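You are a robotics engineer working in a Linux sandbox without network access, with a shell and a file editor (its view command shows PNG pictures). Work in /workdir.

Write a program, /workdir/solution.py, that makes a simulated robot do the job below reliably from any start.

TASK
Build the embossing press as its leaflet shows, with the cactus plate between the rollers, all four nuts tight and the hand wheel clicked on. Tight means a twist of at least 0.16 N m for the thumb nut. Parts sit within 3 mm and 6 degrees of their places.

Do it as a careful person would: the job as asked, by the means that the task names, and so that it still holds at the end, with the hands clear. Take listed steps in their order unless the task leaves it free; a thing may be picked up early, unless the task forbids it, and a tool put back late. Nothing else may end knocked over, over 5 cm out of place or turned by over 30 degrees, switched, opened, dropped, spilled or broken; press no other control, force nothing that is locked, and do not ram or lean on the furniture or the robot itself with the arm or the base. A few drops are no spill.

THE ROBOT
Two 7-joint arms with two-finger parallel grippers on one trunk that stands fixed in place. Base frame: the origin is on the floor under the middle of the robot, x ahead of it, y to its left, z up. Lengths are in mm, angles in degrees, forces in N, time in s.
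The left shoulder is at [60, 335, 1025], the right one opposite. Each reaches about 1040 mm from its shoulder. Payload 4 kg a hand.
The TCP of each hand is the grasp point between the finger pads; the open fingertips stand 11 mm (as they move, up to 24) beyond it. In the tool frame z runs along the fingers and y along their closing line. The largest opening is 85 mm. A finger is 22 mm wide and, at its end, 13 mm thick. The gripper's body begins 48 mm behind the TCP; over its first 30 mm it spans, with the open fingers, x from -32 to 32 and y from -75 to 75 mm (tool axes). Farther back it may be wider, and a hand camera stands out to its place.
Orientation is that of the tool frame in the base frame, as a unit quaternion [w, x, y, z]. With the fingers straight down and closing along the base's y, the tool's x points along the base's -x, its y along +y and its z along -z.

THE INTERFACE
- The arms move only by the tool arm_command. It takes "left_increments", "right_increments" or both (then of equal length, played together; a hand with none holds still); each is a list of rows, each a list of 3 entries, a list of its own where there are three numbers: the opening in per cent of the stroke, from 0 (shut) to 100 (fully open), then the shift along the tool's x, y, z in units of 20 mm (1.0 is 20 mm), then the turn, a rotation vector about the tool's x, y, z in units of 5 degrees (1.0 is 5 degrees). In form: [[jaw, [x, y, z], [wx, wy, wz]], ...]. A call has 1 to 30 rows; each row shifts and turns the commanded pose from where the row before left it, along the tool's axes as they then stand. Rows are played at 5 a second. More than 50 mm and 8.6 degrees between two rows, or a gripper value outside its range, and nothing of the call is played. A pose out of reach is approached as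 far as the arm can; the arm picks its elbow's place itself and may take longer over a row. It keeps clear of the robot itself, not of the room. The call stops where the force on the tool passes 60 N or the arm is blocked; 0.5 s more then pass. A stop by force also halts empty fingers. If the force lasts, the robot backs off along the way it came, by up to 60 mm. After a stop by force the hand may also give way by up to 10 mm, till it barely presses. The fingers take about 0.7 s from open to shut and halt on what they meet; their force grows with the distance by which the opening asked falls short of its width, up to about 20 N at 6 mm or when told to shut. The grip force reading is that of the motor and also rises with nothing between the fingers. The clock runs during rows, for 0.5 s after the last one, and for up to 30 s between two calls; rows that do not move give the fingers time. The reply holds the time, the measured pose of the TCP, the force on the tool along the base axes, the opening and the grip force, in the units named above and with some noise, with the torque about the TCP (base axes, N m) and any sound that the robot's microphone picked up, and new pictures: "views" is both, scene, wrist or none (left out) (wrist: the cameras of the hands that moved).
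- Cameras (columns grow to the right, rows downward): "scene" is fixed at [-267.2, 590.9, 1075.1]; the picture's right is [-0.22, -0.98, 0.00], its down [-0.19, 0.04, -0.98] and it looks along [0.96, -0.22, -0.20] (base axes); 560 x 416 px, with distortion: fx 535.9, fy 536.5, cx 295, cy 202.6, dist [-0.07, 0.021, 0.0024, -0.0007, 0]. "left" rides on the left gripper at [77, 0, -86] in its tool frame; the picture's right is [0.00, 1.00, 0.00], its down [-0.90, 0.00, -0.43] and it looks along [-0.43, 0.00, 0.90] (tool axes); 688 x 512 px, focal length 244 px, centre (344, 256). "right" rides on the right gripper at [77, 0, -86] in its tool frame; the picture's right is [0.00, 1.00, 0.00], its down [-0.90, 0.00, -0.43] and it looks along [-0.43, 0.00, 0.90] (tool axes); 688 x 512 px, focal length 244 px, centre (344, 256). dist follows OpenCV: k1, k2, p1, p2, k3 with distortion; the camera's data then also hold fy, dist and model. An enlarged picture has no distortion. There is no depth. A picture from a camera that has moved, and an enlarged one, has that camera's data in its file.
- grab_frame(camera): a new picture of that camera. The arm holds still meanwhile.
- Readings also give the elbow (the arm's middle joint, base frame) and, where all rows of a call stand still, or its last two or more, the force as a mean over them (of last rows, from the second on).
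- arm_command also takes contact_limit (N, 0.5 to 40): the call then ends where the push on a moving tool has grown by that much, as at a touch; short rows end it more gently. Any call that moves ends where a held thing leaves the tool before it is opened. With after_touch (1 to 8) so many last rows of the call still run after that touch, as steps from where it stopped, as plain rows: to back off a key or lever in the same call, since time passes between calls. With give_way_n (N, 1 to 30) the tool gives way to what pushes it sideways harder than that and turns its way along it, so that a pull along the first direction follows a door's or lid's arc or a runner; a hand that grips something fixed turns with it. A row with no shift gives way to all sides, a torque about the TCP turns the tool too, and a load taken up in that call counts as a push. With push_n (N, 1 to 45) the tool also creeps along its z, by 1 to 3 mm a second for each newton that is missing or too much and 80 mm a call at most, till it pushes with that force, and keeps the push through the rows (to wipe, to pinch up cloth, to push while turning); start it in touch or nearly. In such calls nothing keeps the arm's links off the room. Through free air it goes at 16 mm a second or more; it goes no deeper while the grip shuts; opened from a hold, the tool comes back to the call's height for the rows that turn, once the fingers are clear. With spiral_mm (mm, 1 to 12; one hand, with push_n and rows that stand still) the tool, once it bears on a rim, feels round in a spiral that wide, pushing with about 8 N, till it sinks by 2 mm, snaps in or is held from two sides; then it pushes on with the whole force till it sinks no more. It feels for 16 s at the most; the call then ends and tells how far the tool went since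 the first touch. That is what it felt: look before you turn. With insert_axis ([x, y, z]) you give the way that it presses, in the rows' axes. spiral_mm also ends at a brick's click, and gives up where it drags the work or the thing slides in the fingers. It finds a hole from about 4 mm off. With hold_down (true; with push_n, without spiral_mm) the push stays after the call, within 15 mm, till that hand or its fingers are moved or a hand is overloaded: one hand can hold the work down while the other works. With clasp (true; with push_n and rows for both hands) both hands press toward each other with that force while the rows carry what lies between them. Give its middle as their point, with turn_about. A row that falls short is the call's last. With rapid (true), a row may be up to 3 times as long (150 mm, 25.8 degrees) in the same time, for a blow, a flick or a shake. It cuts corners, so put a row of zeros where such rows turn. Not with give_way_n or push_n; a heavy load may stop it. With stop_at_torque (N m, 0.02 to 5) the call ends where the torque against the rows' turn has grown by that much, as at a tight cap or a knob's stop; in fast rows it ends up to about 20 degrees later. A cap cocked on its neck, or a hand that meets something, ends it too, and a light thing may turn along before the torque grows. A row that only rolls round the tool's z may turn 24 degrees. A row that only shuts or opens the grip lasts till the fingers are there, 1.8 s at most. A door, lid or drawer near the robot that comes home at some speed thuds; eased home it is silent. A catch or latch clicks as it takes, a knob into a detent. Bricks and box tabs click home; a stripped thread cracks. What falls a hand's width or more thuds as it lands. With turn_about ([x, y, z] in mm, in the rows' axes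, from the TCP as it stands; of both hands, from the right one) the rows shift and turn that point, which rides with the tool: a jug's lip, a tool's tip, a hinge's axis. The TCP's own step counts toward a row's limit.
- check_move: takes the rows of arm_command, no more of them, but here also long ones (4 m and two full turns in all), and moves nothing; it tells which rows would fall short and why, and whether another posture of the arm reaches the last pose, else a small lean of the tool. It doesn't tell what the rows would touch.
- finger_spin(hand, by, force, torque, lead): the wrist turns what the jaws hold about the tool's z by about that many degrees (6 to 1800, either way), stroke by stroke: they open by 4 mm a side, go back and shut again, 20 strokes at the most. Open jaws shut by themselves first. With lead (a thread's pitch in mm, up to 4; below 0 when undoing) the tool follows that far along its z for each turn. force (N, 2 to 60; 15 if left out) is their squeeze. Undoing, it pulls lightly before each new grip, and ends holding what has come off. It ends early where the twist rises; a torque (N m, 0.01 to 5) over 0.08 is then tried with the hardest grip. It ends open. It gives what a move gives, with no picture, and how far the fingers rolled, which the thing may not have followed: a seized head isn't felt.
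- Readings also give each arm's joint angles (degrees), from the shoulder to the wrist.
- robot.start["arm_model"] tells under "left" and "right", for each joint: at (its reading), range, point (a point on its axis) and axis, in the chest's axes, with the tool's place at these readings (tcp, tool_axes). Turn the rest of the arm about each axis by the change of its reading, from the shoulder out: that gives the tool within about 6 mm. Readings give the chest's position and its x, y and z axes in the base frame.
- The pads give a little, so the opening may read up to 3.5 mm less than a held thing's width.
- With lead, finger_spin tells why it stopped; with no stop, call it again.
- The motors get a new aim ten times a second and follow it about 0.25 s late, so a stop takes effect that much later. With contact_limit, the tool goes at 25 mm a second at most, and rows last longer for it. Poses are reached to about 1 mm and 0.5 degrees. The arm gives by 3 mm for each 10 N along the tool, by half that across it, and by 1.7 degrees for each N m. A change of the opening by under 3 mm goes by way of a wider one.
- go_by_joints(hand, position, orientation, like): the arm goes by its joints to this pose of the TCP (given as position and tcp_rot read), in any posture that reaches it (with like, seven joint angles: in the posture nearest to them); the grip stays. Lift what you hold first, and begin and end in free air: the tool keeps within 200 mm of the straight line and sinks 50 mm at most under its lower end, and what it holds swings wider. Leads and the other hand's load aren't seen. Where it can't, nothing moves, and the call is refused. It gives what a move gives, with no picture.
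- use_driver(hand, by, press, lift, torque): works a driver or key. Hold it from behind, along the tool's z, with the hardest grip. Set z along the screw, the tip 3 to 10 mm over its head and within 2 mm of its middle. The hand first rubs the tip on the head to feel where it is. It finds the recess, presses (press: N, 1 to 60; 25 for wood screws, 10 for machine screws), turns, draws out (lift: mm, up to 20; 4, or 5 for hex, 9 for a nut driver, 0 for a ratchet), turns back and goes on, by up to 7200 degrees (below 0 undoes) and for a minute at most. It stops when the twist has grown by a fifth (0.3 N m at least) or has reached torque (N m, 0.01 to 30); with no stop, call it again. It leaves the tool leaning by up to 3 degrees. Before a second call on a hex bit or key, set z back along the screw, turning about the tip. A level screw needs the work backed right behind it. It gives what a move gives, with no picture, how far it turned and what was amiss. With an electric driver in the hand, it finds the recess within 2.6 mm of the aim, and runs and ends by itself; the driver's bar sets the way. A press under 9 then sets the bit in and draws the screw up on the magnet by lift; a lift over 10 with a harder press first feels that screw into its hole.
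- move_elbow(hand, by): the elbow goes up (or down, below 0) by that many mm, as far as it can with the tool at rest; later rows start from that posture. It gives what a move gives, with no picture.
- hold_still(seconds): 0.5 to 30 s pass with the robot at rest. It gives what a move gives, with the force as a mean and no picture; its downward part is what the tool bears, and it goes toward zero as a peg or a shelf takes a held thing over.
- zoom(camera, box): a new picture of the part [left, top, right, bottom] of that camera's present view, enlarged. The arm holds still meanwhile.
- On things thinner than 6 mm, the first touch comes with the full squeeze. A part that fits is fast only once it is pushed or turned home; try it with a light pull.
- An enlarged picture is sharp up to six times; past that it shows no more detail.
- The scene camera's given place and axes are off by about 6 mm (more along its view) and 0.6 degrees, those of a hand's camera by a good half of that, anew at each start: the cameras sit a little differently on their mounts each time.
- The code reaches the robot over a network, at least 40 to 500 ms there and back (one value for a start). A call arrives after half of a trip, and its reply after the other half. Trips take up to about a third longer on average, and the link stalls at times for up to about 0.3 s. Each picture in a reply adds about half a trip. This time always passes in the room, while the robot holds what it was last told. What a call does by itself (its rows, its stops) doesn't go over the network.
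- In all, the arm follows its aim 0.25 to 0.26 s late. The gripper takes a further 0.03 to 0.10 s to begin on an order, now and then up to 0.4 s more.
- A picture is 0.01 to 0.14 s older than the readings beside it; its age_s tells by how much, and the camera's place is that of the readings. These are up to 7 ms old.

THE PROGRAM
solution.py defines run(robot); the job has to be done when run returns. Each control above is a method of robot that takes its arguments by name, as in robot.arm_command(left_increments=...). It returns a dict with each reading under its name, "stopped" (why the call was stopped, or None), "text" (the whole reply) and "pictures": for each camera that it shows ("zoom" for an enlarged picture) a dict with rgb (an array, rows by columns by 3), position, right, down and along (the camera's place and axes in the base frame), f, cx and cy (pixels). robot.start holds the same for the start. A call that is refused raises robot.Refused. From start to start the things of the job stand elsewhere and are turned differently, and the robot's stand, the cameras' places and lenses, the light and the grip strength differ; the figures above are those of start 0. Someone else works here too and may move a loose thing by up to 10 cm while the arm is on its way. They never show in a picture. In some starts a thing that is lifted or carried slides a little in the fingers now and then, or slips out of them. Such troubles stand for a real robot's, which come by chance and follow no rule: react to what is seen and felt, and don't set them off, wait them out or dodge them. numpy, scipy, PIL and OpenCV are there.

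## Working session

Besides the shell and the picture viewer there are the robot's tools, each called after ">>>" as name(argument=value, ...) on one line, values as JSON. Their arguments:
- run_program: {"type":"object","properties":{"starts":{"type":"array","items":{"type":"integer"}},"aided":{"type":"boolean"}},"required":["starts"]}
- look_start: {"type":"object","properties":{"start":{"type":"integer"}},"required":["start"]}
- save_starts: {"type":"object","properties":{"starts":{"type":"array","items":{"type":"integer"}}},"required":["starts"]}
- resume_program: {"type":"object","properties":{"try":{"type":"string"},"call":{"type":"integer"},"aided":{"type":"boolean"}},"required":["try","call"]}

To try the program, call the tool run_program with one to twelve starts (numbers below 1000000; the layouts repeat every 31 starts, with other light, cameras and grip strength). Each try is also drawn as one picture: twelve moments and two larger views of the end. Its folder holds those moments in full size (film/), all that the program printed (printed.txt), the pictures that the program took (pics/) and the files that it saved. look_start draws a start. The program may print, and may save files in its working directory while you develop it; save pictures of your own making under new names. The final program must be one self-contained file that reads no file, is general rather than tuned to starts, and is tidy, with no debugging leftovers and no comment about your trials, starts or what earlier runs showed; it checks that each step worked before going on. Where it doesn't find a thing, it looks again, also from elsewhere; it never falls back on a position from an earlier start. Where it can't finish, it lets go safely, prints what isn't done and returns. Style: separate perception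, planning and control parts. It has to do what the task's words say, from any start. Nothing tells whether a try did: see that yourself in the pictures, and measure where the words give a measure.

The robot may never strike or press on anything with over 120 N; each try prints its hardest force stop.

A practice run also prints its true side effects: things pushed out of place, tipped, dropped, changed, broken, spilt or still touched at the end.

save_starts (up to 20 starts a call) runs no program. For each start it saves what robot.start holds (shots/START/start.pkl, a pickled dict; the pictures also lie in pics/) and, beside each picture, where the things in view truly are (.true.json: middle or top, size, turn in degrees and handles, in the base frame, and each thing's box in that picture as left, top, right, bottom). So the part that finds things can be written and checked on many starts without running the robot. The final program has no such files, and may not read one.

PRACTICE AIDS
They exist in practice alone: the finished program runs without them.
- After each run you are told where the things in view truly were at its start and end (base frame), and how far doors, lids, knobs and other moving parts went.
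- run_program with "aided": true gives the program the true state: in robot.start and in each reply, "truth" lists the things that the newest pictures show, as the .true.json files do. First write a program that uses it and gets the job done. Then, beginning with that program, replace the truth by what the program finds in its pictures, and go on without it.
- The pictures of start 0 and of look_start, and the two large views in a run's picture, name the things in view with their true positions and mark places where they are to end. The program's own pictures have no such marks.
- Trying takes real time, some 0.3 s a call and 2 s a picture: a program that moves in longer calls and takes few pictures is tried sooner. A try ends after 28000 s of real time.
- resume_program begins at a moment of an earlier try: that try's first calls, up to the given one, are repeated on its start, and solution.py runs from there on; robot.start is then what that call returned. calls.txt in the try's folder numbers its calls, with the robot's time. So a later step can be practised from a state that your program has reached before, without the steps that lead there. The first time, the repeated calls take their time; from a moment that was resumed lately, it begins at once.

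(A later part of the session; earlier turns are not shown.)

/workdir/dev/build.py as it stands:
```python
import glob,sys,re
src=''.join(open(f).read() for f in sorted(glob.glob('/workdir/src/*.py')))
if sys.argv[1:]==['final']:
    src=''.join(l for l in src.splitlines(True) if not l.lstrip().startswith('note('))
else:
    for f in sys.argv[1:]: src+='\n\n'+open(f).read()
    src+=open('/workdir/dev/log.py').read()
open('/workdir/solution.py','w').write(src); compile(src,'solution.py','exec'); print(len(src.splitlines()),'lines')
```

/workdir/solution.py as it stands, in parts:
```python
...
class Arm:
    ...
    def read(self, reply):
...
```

```bash
cd /workdir && ls && ls src dev && wc -l src/* solution.py && python3 dev/build.py && python3 -c "import ast;ast.parse(open('solution.py').read())" && ls runs | tail -20
```

```text
dev
pics
runs
shots
solution.py
src
start0
view
dev:
base.py
build.py
cal12.pkl
drops.py
ed.py
evalplan.py
evalscene.py
frames.pkl
grips.py
l.sh
lib.py
log.py
map.py
meas.py
plan.py
refused.py
resume.py
s.py
sheet.py
v.py
why.py
zs.py

src:
00_geometry.py
10_models.py
20_view.py
30_scene.py
40_planning.py
50_grips.py
60_arm.py
65_lookout.py
70_job.py
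   224 src/00_geometry.py
   264 src/10_models.py
   259 src/20_view.py
   487 src/30_scene.py
   249 src/40_planning.py
   349 src/50_grips.py
   145 src/60_arm.py
   190 src/65_lookout.py
   366 src/70_job.py
  2609 solution.py
  5142 total
2609 lines
021_start104
021_start93
021_start94
021_start95
021_start96
021_start97
021_start98
021_start99
022_start100
022_start104
022_start105
022_start106
022_start107
022_start108
022_start109
022_start110
022_start111
022_start112
022_start113
022_start114
```

```bash
cd /workdir && cat src/70_job.py
```

```text
# ======================================================================================
# Control: handling the parts
# ======================================================================================

class Handler:
    """Takes things up, carries them and lays them down."""

    def __init__(self, lookout):
        self.lookout, self.scene = lookout, lookout.scene

    def carry(self, arm, goal):
        if not arm.travel(goal, self.lookout.obstacles()):
            raise Trouble(f"the {arm.side} arm finds no clear way")

    def reach(self, thing, transfer):
        """Brings the open fingers round a thing, by a last look from just over it. Gives its pose in the tool's axes."""
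        arm, stance, kind = transfer.arm, transfer.take, thing.kind
        self.lookout.engage(arm)
        self.carry(arm, stance.tool @ shift(z=-APPROACH))
        seen = self.scene.recheck(thing, arm.zoom(around(thing, 15)))
        note("hover", show(seen.place), seen.support, seen.count, difference(seen.place, thing.place))
        if seen.support < 0.55 * thing.score:
            raise Trouble(f"the {kind.name} is no longer where it was")
        planned = kind.nearest(seen.place, thing.place) @ inverse(thing.place) @ stance.tool
        spare = height_over_bench(planned, hand_boxes(transfer.width)) - BENCH_GAP
        tool = moved(planned, -spare * Z) if spare < 1 else planned
        arm.opening, arm.way_out = stance.opening, tool @ shift(z=-APPROACH)
        arm.play([arm.way_out] * 2 + [arm.way_out @ shift(z=8)])
        if not arm.move(tool, 4, contact_limit=6) and (inverse(arm.measured) @ tool)[2, 3] > 2.5:
            raise Trouble(f"the fingers met something on their way to the {kind.name}")
        return inverse(tool) @ planned @ transfer.hold

    def take(self, thing, transfer):
        arm, kind = transfer.arm, thing.kind
        arm.misses.append(transfer.take.tool)
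        hold = self.reach(thing, transfer)
        arm.set_fingers(transfer.width - 10)
        arm.load = Load(kind, hold, transfer.width, transfer.leave.opening)
        if not arm.holding:
            arm.load = None
            arm.set_fingers(transfer.take.opening)
            raise Trouble(f"the fingers didn't close on the {kind.name}")
        self.scene.things.remove(thing)
        arm.set_fingers(0)
        arm.way_out = moved(arm.aim, transfer.lift)
        if not arm.move(arm.way_out, 6):
            raise Trouble(f"the {kind.name} didn't come up")
        arm.way_out = None
        arm.misses.pop()

    def check_hold(self, arm, slack, points=np.zeros((0, 3))):
        """Finds how the held thing sits in the hand, by a view that also takes in the points.

        Gives the view, or None if the thing doesn't sit as it should.
        """
        load = arm.load
        if not arm.holding:
            raise Trouble(f"the {load.kind.name} has left the hand")
        view = arm.zoom(np.vstack([around(Thing(load.kind, arm.aim @ load.hold), 12), points]))
        tool = view.pose @ inverse(arm.mount)
        found = find_in_hand(load.kind.shape, tool, load.hold, view, slack, self.scene.solids())
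        note("in hand", show(inverse(tool @ load.hold) @ found.place), found.support, found.count)
        if found.support < 0.35 and found.count > 20:
            return None
        load.hold = inverse(tool) @ load.kind.nearest(found.place, tool @ load.hold)
        return view

    def require_hold(self, arm, slack, points=np.zeros((0, 3))):
        view = self.check_hold(arm, slack, points)
        if view is None:
            raise Trouble(f"the {arm.load.kind.name} doesn't sit in the hand as it should")
        return view

    def let_go(self, arm):
        opening, arm.load = arm.load.opening, None
        arm.set_fingers(opening)
        arm.way_out = arm.aim @ shift(z=-APPROACH)
        self.withdraw(arm)

    def withdraw(self, arm):
        """Takes the hand back the way it came in."""
        way_out, arm.way_out = arm.way_out, None
        if way_out is not None:
            arm.move(way_out, 8)
        if not arm.load and arm.opening < FULL_GAP:
            arm.set_fingers(FULL_GAP)

    def lay(self, arm, place):
        """Lowers the held thing to a place on the bench till it touches, and lets go."""
        kind = arm.load.kind
        self.carry(arm, moved(place, LIFT * Z) @ inverse(arm.load.hold))
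        self.check_hold(arm, CARRIED)
        arm.way_out, tool = arm.aim, place @ inverse(arm.load.hold)
        near, beyond = moved(tool, 5 * Z), moved(tool, -3 * Z)
        arm.play(interpolate(arm.aim, near, 5) + interpolate(near, beyond, 1.5), contact_limit=3)
        if not arm.holding:
            raise Trouble(f"the {kind.name} has left the hand")
        self.scene.things.append(Thing(kind, moved(place, -kind.lowest(place) * Z), Scene.GOOD, 1.0))
        self.let_go(arm)

    def relay(self, thing, transfer):
        """Moves a thing to another place on the bench."""
        note("STAGING", thing.kind.name, transfer.arm.side, show(inverse(transfer.hold)), show(transfer.take.tool), show(transfer.leave.tool), transfer.take.opening, transfer.cost)
        self.take(thing, transfer)
        self.check_hold(transfer.arm, JUST_TAKEN)
        self.lay(transfer.arm, transfer.place)


# ======================================================================================
# Control: fitting a part into the press
# ======================================================================================

NUT_PITCH = 1.0
NUT_TORQUE = 0.3
NUT_THREAD = 5.5
WHEEL_PUSH = 14


class Fitter:
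    """Takes a step's part up, brings it home and makes it fast."""

    def __init__(self, handler):
        self.handler, self.scene = handler, handler.scene

    def align(self, arm, step, seat):
        """Brings the held part in line with its seat, by pictures that show both it and the frame."""
        load, goal = arm.load, moved(seat, -step.standoff * step.way)
        for _ in range(3):
            view = self.handler.require_hold(arm, CARRIED, PRESS_TOP)
            offset = self.scene.press_offset(view, [(step.kind.shape, arm.aim @ load.hold)])
            arm.aim = between(arm.aim, inverse(offset) @ arm.aim, 0.9)
            distance, degrees = difference(arm.aim @ load.hold, goal)
            if not arm.move(goal @ inverse(load.hold), 5, contact_limit=6):
                raise Trouble(f"the {step.kind.name} met something before its seat")
            if distance < 3.5 and degrees < 2.5:
                return

    @staticmethod
    def to_go(arm, step):
        """How far the held part is from its seat, along its way in."""
        return (step.seat - arm.measured @ arm.load.hold)[:3, 3] @ step.way

    def insert(self, arm, step, seat):
        """Moves the aligned part in till it bears on something, and feels for the way in if that is too early."""
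        home, poses = seat @ inverse(arm.load.hold), [arm.aim]
        for distance, stride in ((step.entry + 2, 5), (max(step.entry - 5, 3), 2), (3, 5), (-2.5, 1.5)):
            if distance < (home - poses[-1])[:3, 3] @ step.way:
                poses += interpolate(poses[-1], moved(home, -distance * step.way), stride)
        arm.play(poses[1:], contact_limit=6)
        note("inserted", self.to_go(arm, step), show(inverse(home) @ arm.measured), arm.force)
        if self.to_go(arm, step) > {NUT: NUT_THREAD + 1.5, WHEEL: 9}.get(step.kind, 2.5) and arm.holding:
            arm.feel_in(step.way, 2.5 if step.kind is WHEEL else 4)
            note("spiralled", self.to_go(arm, step), show(inverse(home) @ arm.measured), arm.force)

    def is_home(self, arm, step):
        self.handler.require_hold(arm, CARRIED, PRESS_TOP)
        note("to go", self.to_go(arm, step))
        return self.to_go(arm, step) < 3

    def screw_on(self, arm, step):
        """Runs a nut down its stud till it twice takes the torque. False if it is still in the hand, off its thread."""
        if not self.is_home(arm, replace(step, seat=moved(step.seat, NUT_THREAD * Z))):
            return False
        rolled, stops = 0, 0
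        for _ in range(8):
            rolled += arm.spin(by=1800, force=15, torque=NUT_TORQUE, lead=NUT_PITCH)
            stops = stops + 1 if "twist" in arm.stopped else 0
            note("spun", rolled, self.to_go(arm, step))
            if stops == 2:
                break
        if stops == 2 and rolled > 180 * NUT_THREAD / NUT_PITCH:
            return True
        arm.spin(by=-min(rolled + 360, 1800), force=15, lead=-NUT_PITCH)
        arm.set_fingers(0)
        return False

    def click_on(self, arm, step):
        """Pushes the wheel on till its catch is heard to snap."""
        if "snap" not in arm.sounds and arm.holding and self.to_go(arm, step) < 11:
            arm.move(moved(arm.aim, (self.to_go(arm, step) + 4) * step.way), 0.8, contact_limit=WHEEL_PUSH)
        note("pushed", self.to_go(arm, step), arm.sounds)
        return "snap" in arm.sounds and self.is_home(arm, step)

    def install(self, step, thing, transfer):
        """Takes a part up, puts it in its seat and lets go; tells whether a look from there shows it seated."""
        arm, handler = transfer.arm, self.handler
        finish = {NUT: self.screw_on, WHEEL: self.click_on}.get(step.kind, self.is_home)
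        note("TRANSFER", arm.side, show(inverse(transfer.hold)), show(transfer.take.tool), show(transfer.leave.tool), transfer.lift, transfer.take.opening, transfer.leave.opening, transfer.cost)
        handler.take(thing, transfer)
        handler.require_hold(arm, JUST_TAKEN)
        handler.carry(arm, moved(transfer.place, -step.standoff * step.way) @ inverse(arm.load.hold))
        for _ in range(3):
            self.align(arm, step, transfer.place)
            arm.way_out, arm.sounds = arm.aim, ""
            self.insert(arm, step, transfer.place)
            if finish(arm, step):
                handler.let_go(arm)
                self.scene.seated[step] = part = Thing(step.kind, step.seat)
                return self.scene.shows_seated(step, arm.zoom(np.vstack([around(part, 5), PRESS_TOP])))
            handler.withdraw(arm)
        raise Trouble(f"the {step.kind.name} doesn't go in")

    def slide_home(self, thing, transfer):
        """Slides a part that has shifted in the press back to its seat."""
        arm = transfer.arm
        home = transfer.place @ inverse(self.handler.reach(thing, transfer))
        arm.set_fingers(0)
        arm.move(moved(home, (arm.aim - home)[2, 3] * Z), 1.0, contact_limit=12)
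        arm.set_fingers(transfer.leave.opening)
        self.handler.withdraw(arm)


# ======================================================================================
# Control: the job
# ======================================================================================

class Builder:
    """Works through the leaflet's steps, and sorts out what goes wrong on the way."""

    ATTEMPTS = 12

    def __init__(self, robot):
        self.lookout = Lookout(robot)
        self.scene, self.arms = self.lookout.scene, self.lookout.arms
        self.planner = Planner(self.scene, self.arms)
        self.handler = Handler(self.lookout)
        self.fitter = Fitter(self.handler)
        self.unconfirmed = set()

    def audit(self, steps):
        """Checks that the steps' parts are in their seats. One that is found lying elsewhere is to be fitted again."""
        self.unconfirmed -= set(steps)
        for step in self.lookout.missing_from_press(steps):
            part = self.scene.seated.pop(step)
            note("DOUBT", step.name)
            stray = self.lookout.hunt(step.kind, part.position)
            stray = stray and self.lookout.inspect(stray)
            if not stray or stray.score < Scene.GOOD or stray.is_at(step.seat, 4, 7):
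                self.scene.things = [thing for thing in self.scene.things if thing is not stray]
                self.scene.seated[step] = part
                self.unconfirmed |= set() if stray and stray.is_at(step.seat, 4, 7) else {step}

    def free_hand(self, arm):
        """Ends a move that went wrong: what is still held is laid down, and what has dropped is looked for."""
        load, point = arm.load, arm.measured[:3, 3]
        if load and not arm.holding:
            arm.load, arm.opening = None, load.opening
        self.handler.withdraw(arm)
        if arm.load:
            stance = self.planner.put_down(arm)
            if stance is None:
                raise Trouble(f"there is no place to lay the {load.kind.name}")
            load.opening = stance.opening
            self.handler.lay(arm, stance.tool @ load.hold)
        elif load:
            self.lookout.hunt(load.kind, point)
            if length(point[:2]) < 220:
                self.audit(list(self.scene.seated))

    def make_room(self, thing, others):
        """Moves the first of the other things that can be moved out of a thing's way; tells whether one could."""
        for other in others:
            other = other in self.scene.things and self.lookout.inspect(other)
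            transfer = other and self.planner.aside(other, thing)
            if transfer:
                self.handler.relay(other, transfer)
                return True
        return False

    def attempt(self, step):
        """Does the next thing that brings a step nearer."""
        kind = step.kind
        if min((thing.failures for thing in self.scene.all(kind)), default=3) in (3, 7):
            self.lookout.hunt(kind, self.arms[0].aim[:3, 3])
        if not self.scene.all(kind):
            raise Trouble(f"no {kind.name} can be found")
        wanted = self.planner.choose(kind)
        point = wanted.position.copy()
        thing = self.lookout.inspect(wanted)
        if thing is None:
            self.lookout.hunt(kind, point)
            return
        thing.failures += 1
        hindrance = self.planner.hindrance(thing)
        if hindrance and thing.failures < 5 and self.make_room(thing, [hindrance]) or thing not in self.scene.things:
            return
        transfer, to_seat = self.planner.toward_seat(step, thing)
        if to_seat:
            if not self.fitter.install(step, thing, transfer):
                self.audit([step])
        elif transfer:
            self.handler.relay(thing, transfer)
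        elif not self.make_room(thing, self.planner.neighbours(thing)):
            raise Trouble(f"the {kind.name} can't be taken hold of")

    def centre_plate(self):
        """The plate lies loose between the rollers. It is slid back if the later steps have shifted it."""
        step = next(step for step in STEPS if step.kind is PLATE)
        for _ in range(4):
            try:
                self.handler.withdraw(self.arms[0])
                plate = self.scene.measure_seated(step, self.lookout.press_views())
                if plate.is_at(step.seat, 1.8, 2):
                    return
                transfer = self.planner.slide(step, plate)
                if transfer:
                    self.fitter.slide_home(plate, transfer)
            except Trouble as trouble:
                print(f"{step.name}: {trouble}")
        self.unconfirmed.add(step)

    def open_steps(self):
        return [step for step in STEPS if step not in self.scene.seated]

    def work(self):
        """Goes on till every part is seated or a step has used up its attempts."""
        attempts = collections.Counter()
        while self.open_steps() and attempts[step := self.open_steps()[0]] < self.ATTEMPTS:
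            attempts[step] += 1
            note("STEP", step.name, dump(self))
            try:
                for arm in self.arms:
                    self.free_hand(arm)
                if step is self.open_steps()[0]:
                    self.attempt(step)
                if not self.open_steps():
                    self.audit(STEPS)
            except Trouble as trouble:
                print(f"{step.name}: {trouble}")

    def stand_down(self):
        """Empties the hands and takes them away from the bench."""
        for action, arm in itertools.product((self.free_hand, self.free_hand, self.lookout.park), self.arms):
            try:
                action(arm)
            except Trouble as trouble:
                print(trouble)

    def build(self):
        try:
            self.lookout.find_press()
            self.lookout.survey()
        except Trouble as trouble:
            print(trouble)
        else:
            self.work()
            if not self.open_steps():
                self.centre_plate()
            self.stand_down()

    def report(self):
        for step in STEPS:
            if step not in self.scene.seated:
                print(f"Not done: {step.name}")
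            elif step in self.unconfirmed:
                print(f"Fitted, but not seen in its seat: {step.name}")
        if not self.open_steps() and not self.unconfirmed:
            print("The press is built.")


def run(robot):
    builder = Builder(robot)
    builder.build()
    builder.report()
```

```bash
cd /workdir && cat src/60_arm.py src/65_lookout.py
```

```text
# ======================================================================================
# Control: one arm
# ======================================================================================

SHOULDERS = {"left": (60, 335, 1025), "right": (60, -335, 1025)}
JOINT_SIGNS = {"left": np.array([-1, 1, 1, 1, 1, 1, 1]), "right": np.array([1, 1, -1, 1, -1, 1, -1])}


class Trouble(Exception):
    """A step didn't go as planned."""


def camera_pose(picture):
    axes = np.array([picture[name] for name in ("right", "down", "along")]).T
    return pose(picture["position"], Rotation.from_matrix(axes).as_matrix())


class Arm:
    """Moves one arm, keeps track of where its tool is, and takes its pictures.

    base is the robot's pose, aim where the tool was told to be, and measured where it reads to be.
    While the hand is in among things, way_out is the pose to which it can go straight back. beside
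    holds points on the rest of the robot, misses the poses at which a grip failed, and sounds what
    has been heard.
    """

    def __init__(self, robot, side):
        self.robot, self.side = robot, side
        self.outward = np.sign(SHOULDERS[side][1])
        self.base = shift(z=-BENCH_HEIGHT)
        self.opening, self.load, self.way_out = FULL_GAP, None, None
        self.calibrated = self.parked = False
        self.beside, self.misses, self.sounds = None, [], ""
        self.read(robot.start)
        self.aim = self.measured
        self.mount = inverse(self.measured) @ self.base @ camera_pose(robot.start["pictures"][side])

    @property
    def shoulder(self):
        return self.base @ pose(SHOULDERS[self.side])

    @property
    def boxes(self):
        return hand_boxes(round(self.gap)) + ([held_box(self.load.kind, self.load.hold)] if self.load else [])

    @property
    def holding(self):
        return self.load is not None and -4.5 < self.gap - self.load.width < 2.5

    def distance(self, point):
        """How far a point is from the shoulder, seen from above."""
        return length(self.shoulder[:2, 3] - point[:2])

    def rebase(self, press):
        """Goes over to the axes of the press, which has been found at this pose."""
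        self.base, self.aim, self.measured = (inverse(press) @ matrix for matrix in (self.base, self.aim, self.measured))

    def read(self, reply):
        w, x, y, z = reply[self.side + "_tcp_rot"]
        self.measured = self.base @ pose(reply[self.side + "_position"], Rotation.from_quat([x, y, z, w]).as_matrix())
        self.gap = reply[self.side + "_finger_gap"]
        self.force = self.base[:3, :3] @ reply[self.side + "_force"]
        self.joints = JOINT_SIGNS[self.side] * reply[self.side + "_joint angles"]
        self.text = reply["text"]
        self.stopped = reply["stopped"] or ""
        self.sounds += str(reply.get("heard", ""))

    def arrive(self, reply, goal):
        """Takes in the reply to a move; tells whether the goal was reached without a stop."""
        self.read(reply)
        self.parked = False
        reached = not self.stopped and not any(words in self.text for words in ("out of reach", "measured one"))
        self.aim = goal if reached and difference(goal, self.measured)[0] < 6 else self.measured
        return reached

    def play(self, poses, **options):
        """Runs straight from pose to pose; tells whether the last one was reached without a stop."""
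        steps = [inverse(a) @ b for a, b in itertools.pairwise([self.aim, *poses])]
        rows = [[100 * self.opening / FULL_GAP, (step[:3, 3] / 20).tolist(), (rotation_vector(step) / 5).tolist()]
                for step in steps]
        for first in range(0, len(rows), 30):
            reply = self.robot.arm_command(**{self.side + "_increments": rows[first:first + 30]}, **options)
            if not self.arrive(reply, poses[first:first + 30][-1]):
                return False
        return True

    def move(self, goal, stride=15.0, **options):
        return self.play(interpolate(self.aim, goal, stride), **options)

    def feel_in(self, direction, spiral):
        """Bears on along a direction, feeling round for the way in."""
        self.play([self.aim] * 3, push_n=10, insert_axis=(direction @ self.aim[:3, :3]).tolist(), spiral_mm=spiral)
        self.aim = self.measured

    def spin(self, **options):
        """Turns what is between the fingers, stroke by stroke; gives how far they rolled."""
        reply = self.robot.finger_spin(hand=self.side, **options)
        self.read(reply)
        self.aim, self.opening = self.measured, self.gap
        return abs(reply.get("fingers rolled", 0))

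    def set_fingers(self, opening):
        self.opening = float(np.clip(opening, 0, FULL_GAP))
        self.play([self.aim] * 2)

    def go_by_joints(self, goal, halvings=3):
        """Swings the joints evenly to a pose, ending with the elbow up; tells whether the robot would.

        A swing that it refuses as a whole is tried in two halves.
        """
        target, joints = inverse(self.base) @ goal, Posture(self.shoulder, goal).joints
        x, y, z, w = Rotation.from_matrix(target[:3, :3]).as_quat().tolist()
        try:
            reply = self.robot.go_by_joints(hand=self.side, position=target[:3, 3].tolist(), orientation=[w, x, y, z],
                                            like=(JOINT_SIGNS[self.side] * joints).tolist())
        except self.robot.Refused:
            note("refused", halvings, show(goal))
            halfway = links(self.shoulder, (self.joints + joints) / 2)[2]
            return halvings > 0 and all(self.go_by_joints(stop, halvings - 1) for stop in (halfway, goal))
        if not self.arrive(reply, goal):
            raise Trouble(f"the {self.side} arm was stopped on its way")
        return True

    def travel(self, goal, obstacles):
        """Goes to a pose by a clear way; tells whether there was one."""
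        stops = Routes(self, goal, obstacles).first()
        note("route", *[show(stop) for stop in stops or ()])
        return bool(stops) and all(self.go_by_joints(stop) for stop in stops)

    def view(self, picture):
        return View(picture, between(self.aim, self.measured, 0.25) @ self.mount, self.mount, self.gap)

    def zoom(self, points):
        """An enlarged picture that takes in the points, as far as the camera sees them."""
        lens = self.robot.start["pictures"][self.side]
        size = np.array(lens["rgb"].shape[1::-1])
        local = apply(inverse(self.aim @ self.mount), points)
        pixels = np.clip(local[:, :2] / np.maximum(local[:, 2:], 1) * lens["f"] + size / 2, 0, size)
        low, high = pixels.min(0), pixels.max(0)
        half = size * np.clip(((high - low) / size).max(), 1 / 6, 1) / 2
        centre = np.clip((low + high) / 2, half, size - half)
        box = [int(round(value)) for value in (*(centre - half), *(centre + half))]
        return self.view(self.robot.zoom(camera=self.side, box=box)["pictures"]["zoom"])


# ======================================================================================
# Control: looking round
# ======================================================================================

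ZONES = [((0, 10), (190, 145)), ((260, -20), (135, 115)), ((280, 190), (115, 130)),
         ((-300, -15), (170, 115)), ((-300, 190), (130, 140))]
BOARD_ZONE = ((-400, 0), (90, 115))
PRESS_TOP = np.array(list(itertools.product((-60, 60), (-48, 48), (30, 96))))


def patch(centre, half):
    """A grid of points over a level rectangle."""
    return np.array([(centre[0] + s * half[0], centre[1] + t * half[1], 0)
                     for s in (-1, -0.5, 0, 0.5, 1) for t in (-1, -0.5, 0, 0.5, 1)])


def around(thing, margin):
    """Points that take in a thing with a margin round it."""
    corners = thing.kind.shape.corners
    box = apply(thing.place, list(itertools.product(*zip(corners.min(0), corners.max(0)))))
    return box + margin * unit((box - thing.position) * [1, 1, 0])


class Lookout:
    """Takes the hands' cameras to where they are needed, and keeps the scene up to date."""

    def __init__(self, robot):
        self.robot = robot
        self.scene = Scene()
        self.arms = [Arm(robot, side) for side in SHOULDERS]
        self.sightings = []

    def obstacles(self):
        return Obstacles(self.scene.clouds())

    def first_views(self):
        """Yields sets of views from where the robot stands: those of the start, then with the wrists rolled."""
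        pictures = dict(self.robot.start["pictures"])
        for roll in (0, 70, -140):
            for arm in self.arms if roll else ():
                arm.move(arm.aim @ turn(Z, roll), contact_limit=6)
                pictures[arm.side] = self.robot.grab_frame(camera=arm.side)["pictures"][arm.side]
            overview = View(pictures["scene"], self.arms[0].base @ camera_pose(pictures["scene"]))
            yield [arm.view(pictures[arm.side]) for arm in self.arms] + [overview]

    def find_press(self):
        """Finds the frame roughly, and puts the arm that is nearer to it first."""
        for views in self.first_views():
            press = find_frame(views, self.arms[0].base)
            if press is not None:
                self.rebase(press)
                self.arms.sort(key=lambda arm: arm.distance(np.zeros(3)))
                return
        raise Trouble("the press's frame can't be found")

    def rebase(self, press):
        for arm in self.arms:
            if not arm.calibrated:
                arm.rebase(press)
        for arm, other in itertools.permutations(self.arms):
            arm.beside = rest_of_robot(other)

    def engage(self, arm):
        """Gets the other arm out of the way, and makes sure that this one's camera is calibrated."""
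        for other in self.arms:
            if other is not arm:
                self.park(other)
        if not arm.calibrated:
            self.calibrate(arm)

    def park(self, arm):
        if not arm.parked:
            if arm.load or not any(arm.travel(tool, self.obstacles()) for tool in parking_poses(arm)[:4]):
                raise Trouble(f"the {arm.side} arm finds no way to its rest")
            arm.parked = True

    def look(self, arm, points, distance, earlier=(), wish=None, frame=None):
        """A view of the points, or None if the arm can't get one. The picture takes in the frame points too."""
        obstacles = self.obstacles()
        for tool in itertools.islice(viewpoints(arm, points, distance, obstacles, self.scene.hidden, earlier, wish), 8):
            if arm.travel(tool, obstacles):
                return arm.zoom(points if frame is None else frame)
        return None

    def calibrate(self, arm):
        """Finds the frame's pose and the camera's seat on the hand from views of the frame at several rolls."""
        def wish(roll, side):
            def cost(tools, posture):
                cameras = tools @ CAMERA
                bearing = dot(unit(40 * Z - cameras[:, :3, 3]), cameras[:, :3, 0])
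                return abs(posture.roll - roll) / 2 + 40 * abs(bearing - 0.5 * side)
            return cost

        eyes, top = [], apply(shift(z=40), patch((0, 0), (90, 45)))
        for distance in (240, 270, 220):
            if not self.arms[0].calibrated:
                view = self.look(arm, patch((0, 0), (150, 100)), distance + 60, eyes)
                press = view and find_frame([view], arm.base)
                self.rebase(np.eye(4) if press is None else press)
            views, sense = [], 1 if arm.joints[6] > 0 else -1
            for roll, side in ((80, 0), (20, 1), (-20, -1), (-80, 0)):
                view = self.look(arm, top, distance, eyes[-1:], wish(sense * roll, side), FRAME.corners)
                if view:
                    views.append(view)
                    eyes.append(view.eye)
            if len(views) > 1:
                found = fit(FRAME, np.eye(4), views, (12, 8, 6, 4, 2, 1, 1), ON_BENCH, calibrate=True)
                note("calibration", arm.side, show(found.place), show(found.mount), found.support, found.count)
                if found.support > 0.58:
                    self.rebase(found.place)
                    arm.mount, arm.calibrated = arm.mount @ found.mount, True
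                    return
        raise Trouble(f"the {arm.side} camera gets no clear view of the frame")

    def glance(self, arm, points, distance, frame=None):
        """A view of the points from a side that they haven't been seen from, or None."""
        target = points.mean(0)
        earlier = [eye for eye, seen in self.sightings if length(seen - target) < 25]
        view = self.look(arm, points, distance, earlier[-5:], frame=frame)
        if view:
            self.sightings.append((view.eye, target))
        return view

    def zone_view(self, centre, half, distance):
        for arm in self.arms:
            if arm.distance(centre) < 1100:
                self.engage(arm)
                view = self.glance(arm, patch(centre, half), distance)
                if view:
                    return view
        return None

    def survey(self):
        """Looks over the whole bench for the tall things and the parts."""
        views = list(filter(None, (self.zone_view(*zone, 390) for zone in ZONES)))
        self.scene.things += [Thing(LEAFLET, place) for place in find_leaflets(views)]
        for view in views:
            self.scene.search(BOARD, [view])
        for _ in range(3):
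            view = not self.scene.all(BOARD) and self.zone_view(*BOARD_ZONE, 390)
            if view:
                self.scene.search(BOARD, [view])
        for view in views:
            self.scene.update([view])
        note("survey", *[f"\n  {thing.kind.name} {show(thing.place)} {thing.score:.2f}" for thing in self.scene.things])

    def hunt(self, kind, near):
        """Looks for a missing part, first round a point and then zone by zone; gives it, or None."""
        known = self.scene.all(kind)
        zones = sorted(ZONES, key=lambda zone: length(near[:2] - zone[0]))
        for centre, half in [(near[:2], (125, 125))] * 2 + zones * 2:
            view = self.zone_view(centre, half, 340)
            if view:
                self.scene.update([view], sought=kind)
                new = [thing for thing in self.scene.all(kind) if thing not in known]
                if new:
                    return max(new, key=by_score)
        return None

    def inspect(self, thing):
        """Looks closely at a thing from two sides. Gives it as it is found then, or None if it isn't there."""
        kind, point = thing.kind, thing.position.copy()
        for arm in sorted(self.arms, key=lambda arm: max(arm.distance(point), 860)):
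            self.engage(arm)
            views = [self.glance(arm, around(thing, 8), 150 + kind.radius, around(thing, 45)) for _ in range(2)]
            views = list(filter(None, views))
            if views:
                self.scene.update(views, sought=kind)
                found = min(self.scene.all(kind), key=lambda other: length(other.position - point), default=None)
                if found is None or length(found.position - point) > kind.radius + 15:
                    return None
                if kind is PLATE:
                    found.place = self.scene.right_way_round(found, views)
                found.failures = max(found.failures, thing.failures)
                note("inspected", show(found.place), found.score)
                return found
        raise Trouble(f"no camera can be brought near the {kind.name}")

    def press_views(self):
        """Views of the press from three sides."""
        self.engage(self.arms[0])
        return list(filter(None, (self.glance(self.arms[0], PRESS_TOP, 220, FRAME.corners) for _ in range(3))))

    def missing_from_press(self, steps):
        """Those of the steps whose parts new views don't show in their seats."""
        views = self.press_views()
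        verdicts = {step: {self.scene.shows_seated(step, view) for view in views} for step in steps}
        return [step for step in steps if False in verdicts[step] and True not in verdicts[step]]
```

```bash
cd /workdir && cat dev/log.py dev/s.py dev/v.py dev/l.sh dev/ed.py dev/resume.py
```

```text
import pickle as _pk, time as _tm, traceback as _tb, builtins as _bi, sys as _sys
class _Log:
    def __init__(s,robot):
        s._r=robot; s.start=robot.start; s.Refused=robot.Refused; s._n=0
        _pk.dump(('start',{},robot.start),open('call000.pkl','wb'))
    def __getattr__(s,name):
        def f(**kw):
            if _tm.process_time()>900: raise TimeoutError('dev cpu limit')
            t=_tm.time(); d=getattr(s._r,name)(**kw); s._n+=1
            k={a:(b if 'increments' not in a else len(b)) for a,b in kw.items()}
            side=kw.get('hand') or next((a.split('_')[0] for a in kw if 'increments' in a),None)
            extra=[l for l in d['text'].split('\n') if not l.startswith(('left_','right_','t:','chest','joints allow')) and 'joints allow' not in l]
            rd=f"{d[side+'_position']} F{d[side+'_force']} T{d[side+'_torque']} gap {d[side+'_finger_gap']} j7 {d[side+'_joint angles'][6]} j6 {d[side+'_joint angles'][5]}" if side and side+'_position' in d else ''
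            if name=='zoom': extra=[]; k={}
            if name=='go_by_joints': k={'hand':side}
            note(f'#{s._n} {name} {k} t={d.get("t")} r{_tm.time()-t:.1f} c{_tm.process_time():.0f} {rd} {" | ".join(extra)}')
            q=dict(d)
            if name=='zoom': q['pictures']={}
            if q.get('pictures'): q['pictures']={c:dict(p,rgb=cv2.imencode('.jpg',p['rgb'],[1,98,cv2.IMWRITE_JPEG_SAMPLING_FACTOR,0x111111])[1]) for c,p in q['pictures'].items()}
            _pk.dump((name,kw,q),open(f'call{s._n:03d}.pkl','wb'))
            return d
        return f
_f=None
def note(*a):
    global _f
    if _f is None: _f=open('log.txt','w')
    with np.printoptions(precision=2,suppress=True,linewidth=200): _bi.print(*a,file=_f,flush=True)
def show(T): return "["+" ".join(f"{x:.1f}" for x in np.r_[T[:3,3],Rotation.from_matrix(T[:3,:3]).as_euler('ZYX',degrees=True)])+"]"
_zoom=Arm.zoom; _scenes=[]; _init=Scene.__init__
def _i(s): _init(s); _scenes.append(s)
Scene.__init__=_i
_vi=View.__init__
def _v(s,picture,*a): _vi(s,picture,*a); s._p=picture
View.__init__=_v
def _z(s,points):
    v=_zoom(s,points); p=dict(v._p,rgb=cv2.imencode('.jpg',v._p['rgb'],[1,98,cv2.IMWRITE_JPEG_SAMPLING_FACTOR,0x111111])[1])
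    _pk.dump((p,v.pose,v.mount,v.gap,[(t.kind.name,t.place) for t in _scenes[-1].everything()]),open(f'view{s.robot._n:03d}.pkl','wb')); return v
Arm.zoom=_z
_run=run
def run(robot):
    t=_tm.time()
    import signal
    def _late(*a): raise TimeoutError('dev limit')
    try: signal.signal(signal.SIGALRM,_late); signal.alarm(4300)
    except Exception as e: note('no alarm',e)
    try: _run(_Log(robot))
    except Exception:
        note(_tb.format_exc()); _bi.print(_tb.format_exc()[-150:])
    note('real',_tm.time()-t,'cpu',_tm.process_time())
def print(*a):
    note('PRINT',*a)
    if str(a[0]).startswith(('The press','Fitted')): _bi.print(*a)

def _state(b):
    sc=b.scene; T=lambda ts:[(t.kind.name,t.place,t.score,t.pixel,t.failures) for t in ts]
    return dict(things=T(sc.things),seated=[s.name for s in sc.seated],bare=sc.bare,wood=sc.wood,start=b.lookout.robot.start,
        arms=[{k:v for k,v in vars(a).items() if k not in('robot','load')} for a in b.arms],loads=[a.load and (a.load.kind.name,a.load.hold,a.load.width,a.load.opening) for a in b.arms])
def dump(b):
    n=b.lookout.robot._n; st=_state(b); st['start']={k:v for k,v in st['start'].items() if k!='truth'}
    st['start']['pictures']={c:dict(p,rgb=np.zeros(p['rgb'].shape[:2]+(0,),np.uint8)) for c,p in st['start']['pictures'].items()}
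    _pk.dump(st,open(f'state{n:03d}.pkl','wb')); return n
def restore(robot,st):
    robot.start=st['start']; b=Builder(robot); K={k.name:k for k in PARTS+[LEAFLET,BOARD]}
    b.arms.sort(key=lambda a:a.side!=st['arms'][0]['side'])
    for a,d in zip(b.arms,st['arms']): vars(a).update(d)
    sc=b.scene; sc.things=[Thing(K[n],*x) for n,*x in st['things']]; sc.bare,sc.wood=st['bare'],st['wood']
    sc.seated={s:Thing(s.kind,s.seat) for k,s in enumerate(STEPS) if s.name in st['seated'] or k<len(st['seated']) and not isinstance(st['seated'][0],str)} if 'loads' in st else {s:Thing(s.kind,s.seat) for s in STEPS[:len(st['seated'])]}
    for a,l in zip(b.arms,st.get('loads',())): a.load=l and Load(K[l[0]],*l[1:])
    return b
_restore=restore
def restore(robot,st):
    b=_restore(robot,st)
    for arm,other in itertools.permutations(b.arms): arm.beside=rest_of_robot(other); arm.sounds=''; arm.misses=getattr(arm,'misses',[])
    return b
import sys,glob,re
run=sys.argv[1]; d=sorted(glob.glob(f'/workdir/runs/{run}' if '_' in run else f'/workdir/runs/*_start{run}'))[-1]
L=open(d+'/log.txt').read().split('\n'); pat=sys.argv[2] if len(sys.argv)>2 else None; lim=int(sys.argv[3]) if len(sys.argv)>3 else 60
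on=pat is None; n=0; out=[]
for l in L:
    m=re.match(r'#(\d+) (\w+)',l)
    if m:
        n=int(m[1]); x=re.search(r' j6 [-\d.]+ (.+)$',l)
        if not x: continue
        t=x[1].replace('; the commanded pose is now the measured one','')
        if re.fullmatch(r'stopped: contact.*|.*touch.*',t) and 'heard' not in t and 'left the' not in t and m[2]=='arm_command' and len(t)<120: continue
        l=f'{m[2]} {t}'
    if l.startswith('STEP') and pat: on=bool(re.search(pat,l))
    if not on or l.startswith(('   seed','   new','   review','route','press','Trace','  ')) and not l.startswith('   slid') or not l: continue
    l=re.sub(r'-?\d+\.\d{3,}',lambda m:f'{float(m[0]):.2f}',l).replace('-0.0 ','0 ').replace('.0 ',' ').replace('.0]',']')
    out.append(f'{n} {l}'[:230])
print('\n'.join(out[:lim]))
import sys; sys.path.insert(0,'/workdir/dev')
from lib import *
V=views(sys.argv[1]); ids=[i for i in V if any(int(a.split('-')[0])<=i<=int(a.split('-')[-1]) for a in sys.argv[2].split(','))]
ov='-n' not in sys.argv; n=len(ids); cols=1 if n==1 else 2 if n in(2,4) else 3 if n<=9 else 4 if n<=12 else 6
sheet([(i,draw(V[i],[(FRAME,np.eye(4))]+[(k.shape,p) for k,p in V[i].items] if ov else [],hand=ov,r=14)) for i in ids],cols=cols,s={1:1.4,2:1.15,3:.85,4:.66,6:.45}[cols],gain=False); print(ids)
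#!/bin/bash
d=$(ls -d /workdir/runs/*$1 | tail -1)
grep -v "^   \(seed\|new\|review\)\|^route\|go_by_joints.*j6 [0-9.-]* $\|zoom {}" $d/log.txt | sed "s/{'\(left\|right\)_increments': /{/; s/ r[0-9.]* c/ c/; s/ j7 [0-9.-]* j6 [0-9.-]*//; s/; the commanded pose is now the measured one//" | cut -c1-${2:-330}
def sub(f,a,b,n=1):
    f='/workdir/src/'+f if '/' not in f else f
    s=open(f).read(); assert a in s,(f,a); open(f,'w').write(s.replace(a,b) if n==0 else s.replace(a,b,n))
def span(f,a,b,new):
    f='/workdir/src/'+f
    s=open(f).read(); i=s.index(a); j=len(s) if b is None else s.index(b,i); open(f,'w').write(s[:i]+new+s[j:])
G,M,V,S,P,R,A,L,J='00_geometry.py 10_models.py 20_view.py 30_scene.py 40_planning.py 50_grips.py 60_arm.py 65_lookout.py 70_job.py'.split()
import sys,glob,os,pickle,base64,zlib
d=sorted(glob.glob(f'/workdir/runs/{sys.argv[1]}' if '_' in sys.argv[1] else f'/workdir/runs/*_start{sys.argv[1]}'))[-1]; n=int(sys.argv[2])
blob=base64.b64encode(zlib.compress(open(f'{d}/state{n:03d}.pkl','rb').read())).decode()
open('/tmp/resume_extra.py','w').write(f'''
def run(robot):
    import base64,zlib
    robot._n={n}
    b=restore(robot,_pk.loads(zlib.decompress(base64.b64decode("{blob}")))); b.work(); b.stand_down(); b.report()
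''')
os.system('python3 /workdir/dev/build.py /tmp/resume_extra.py'); print(os.path.basename(d),n)
```

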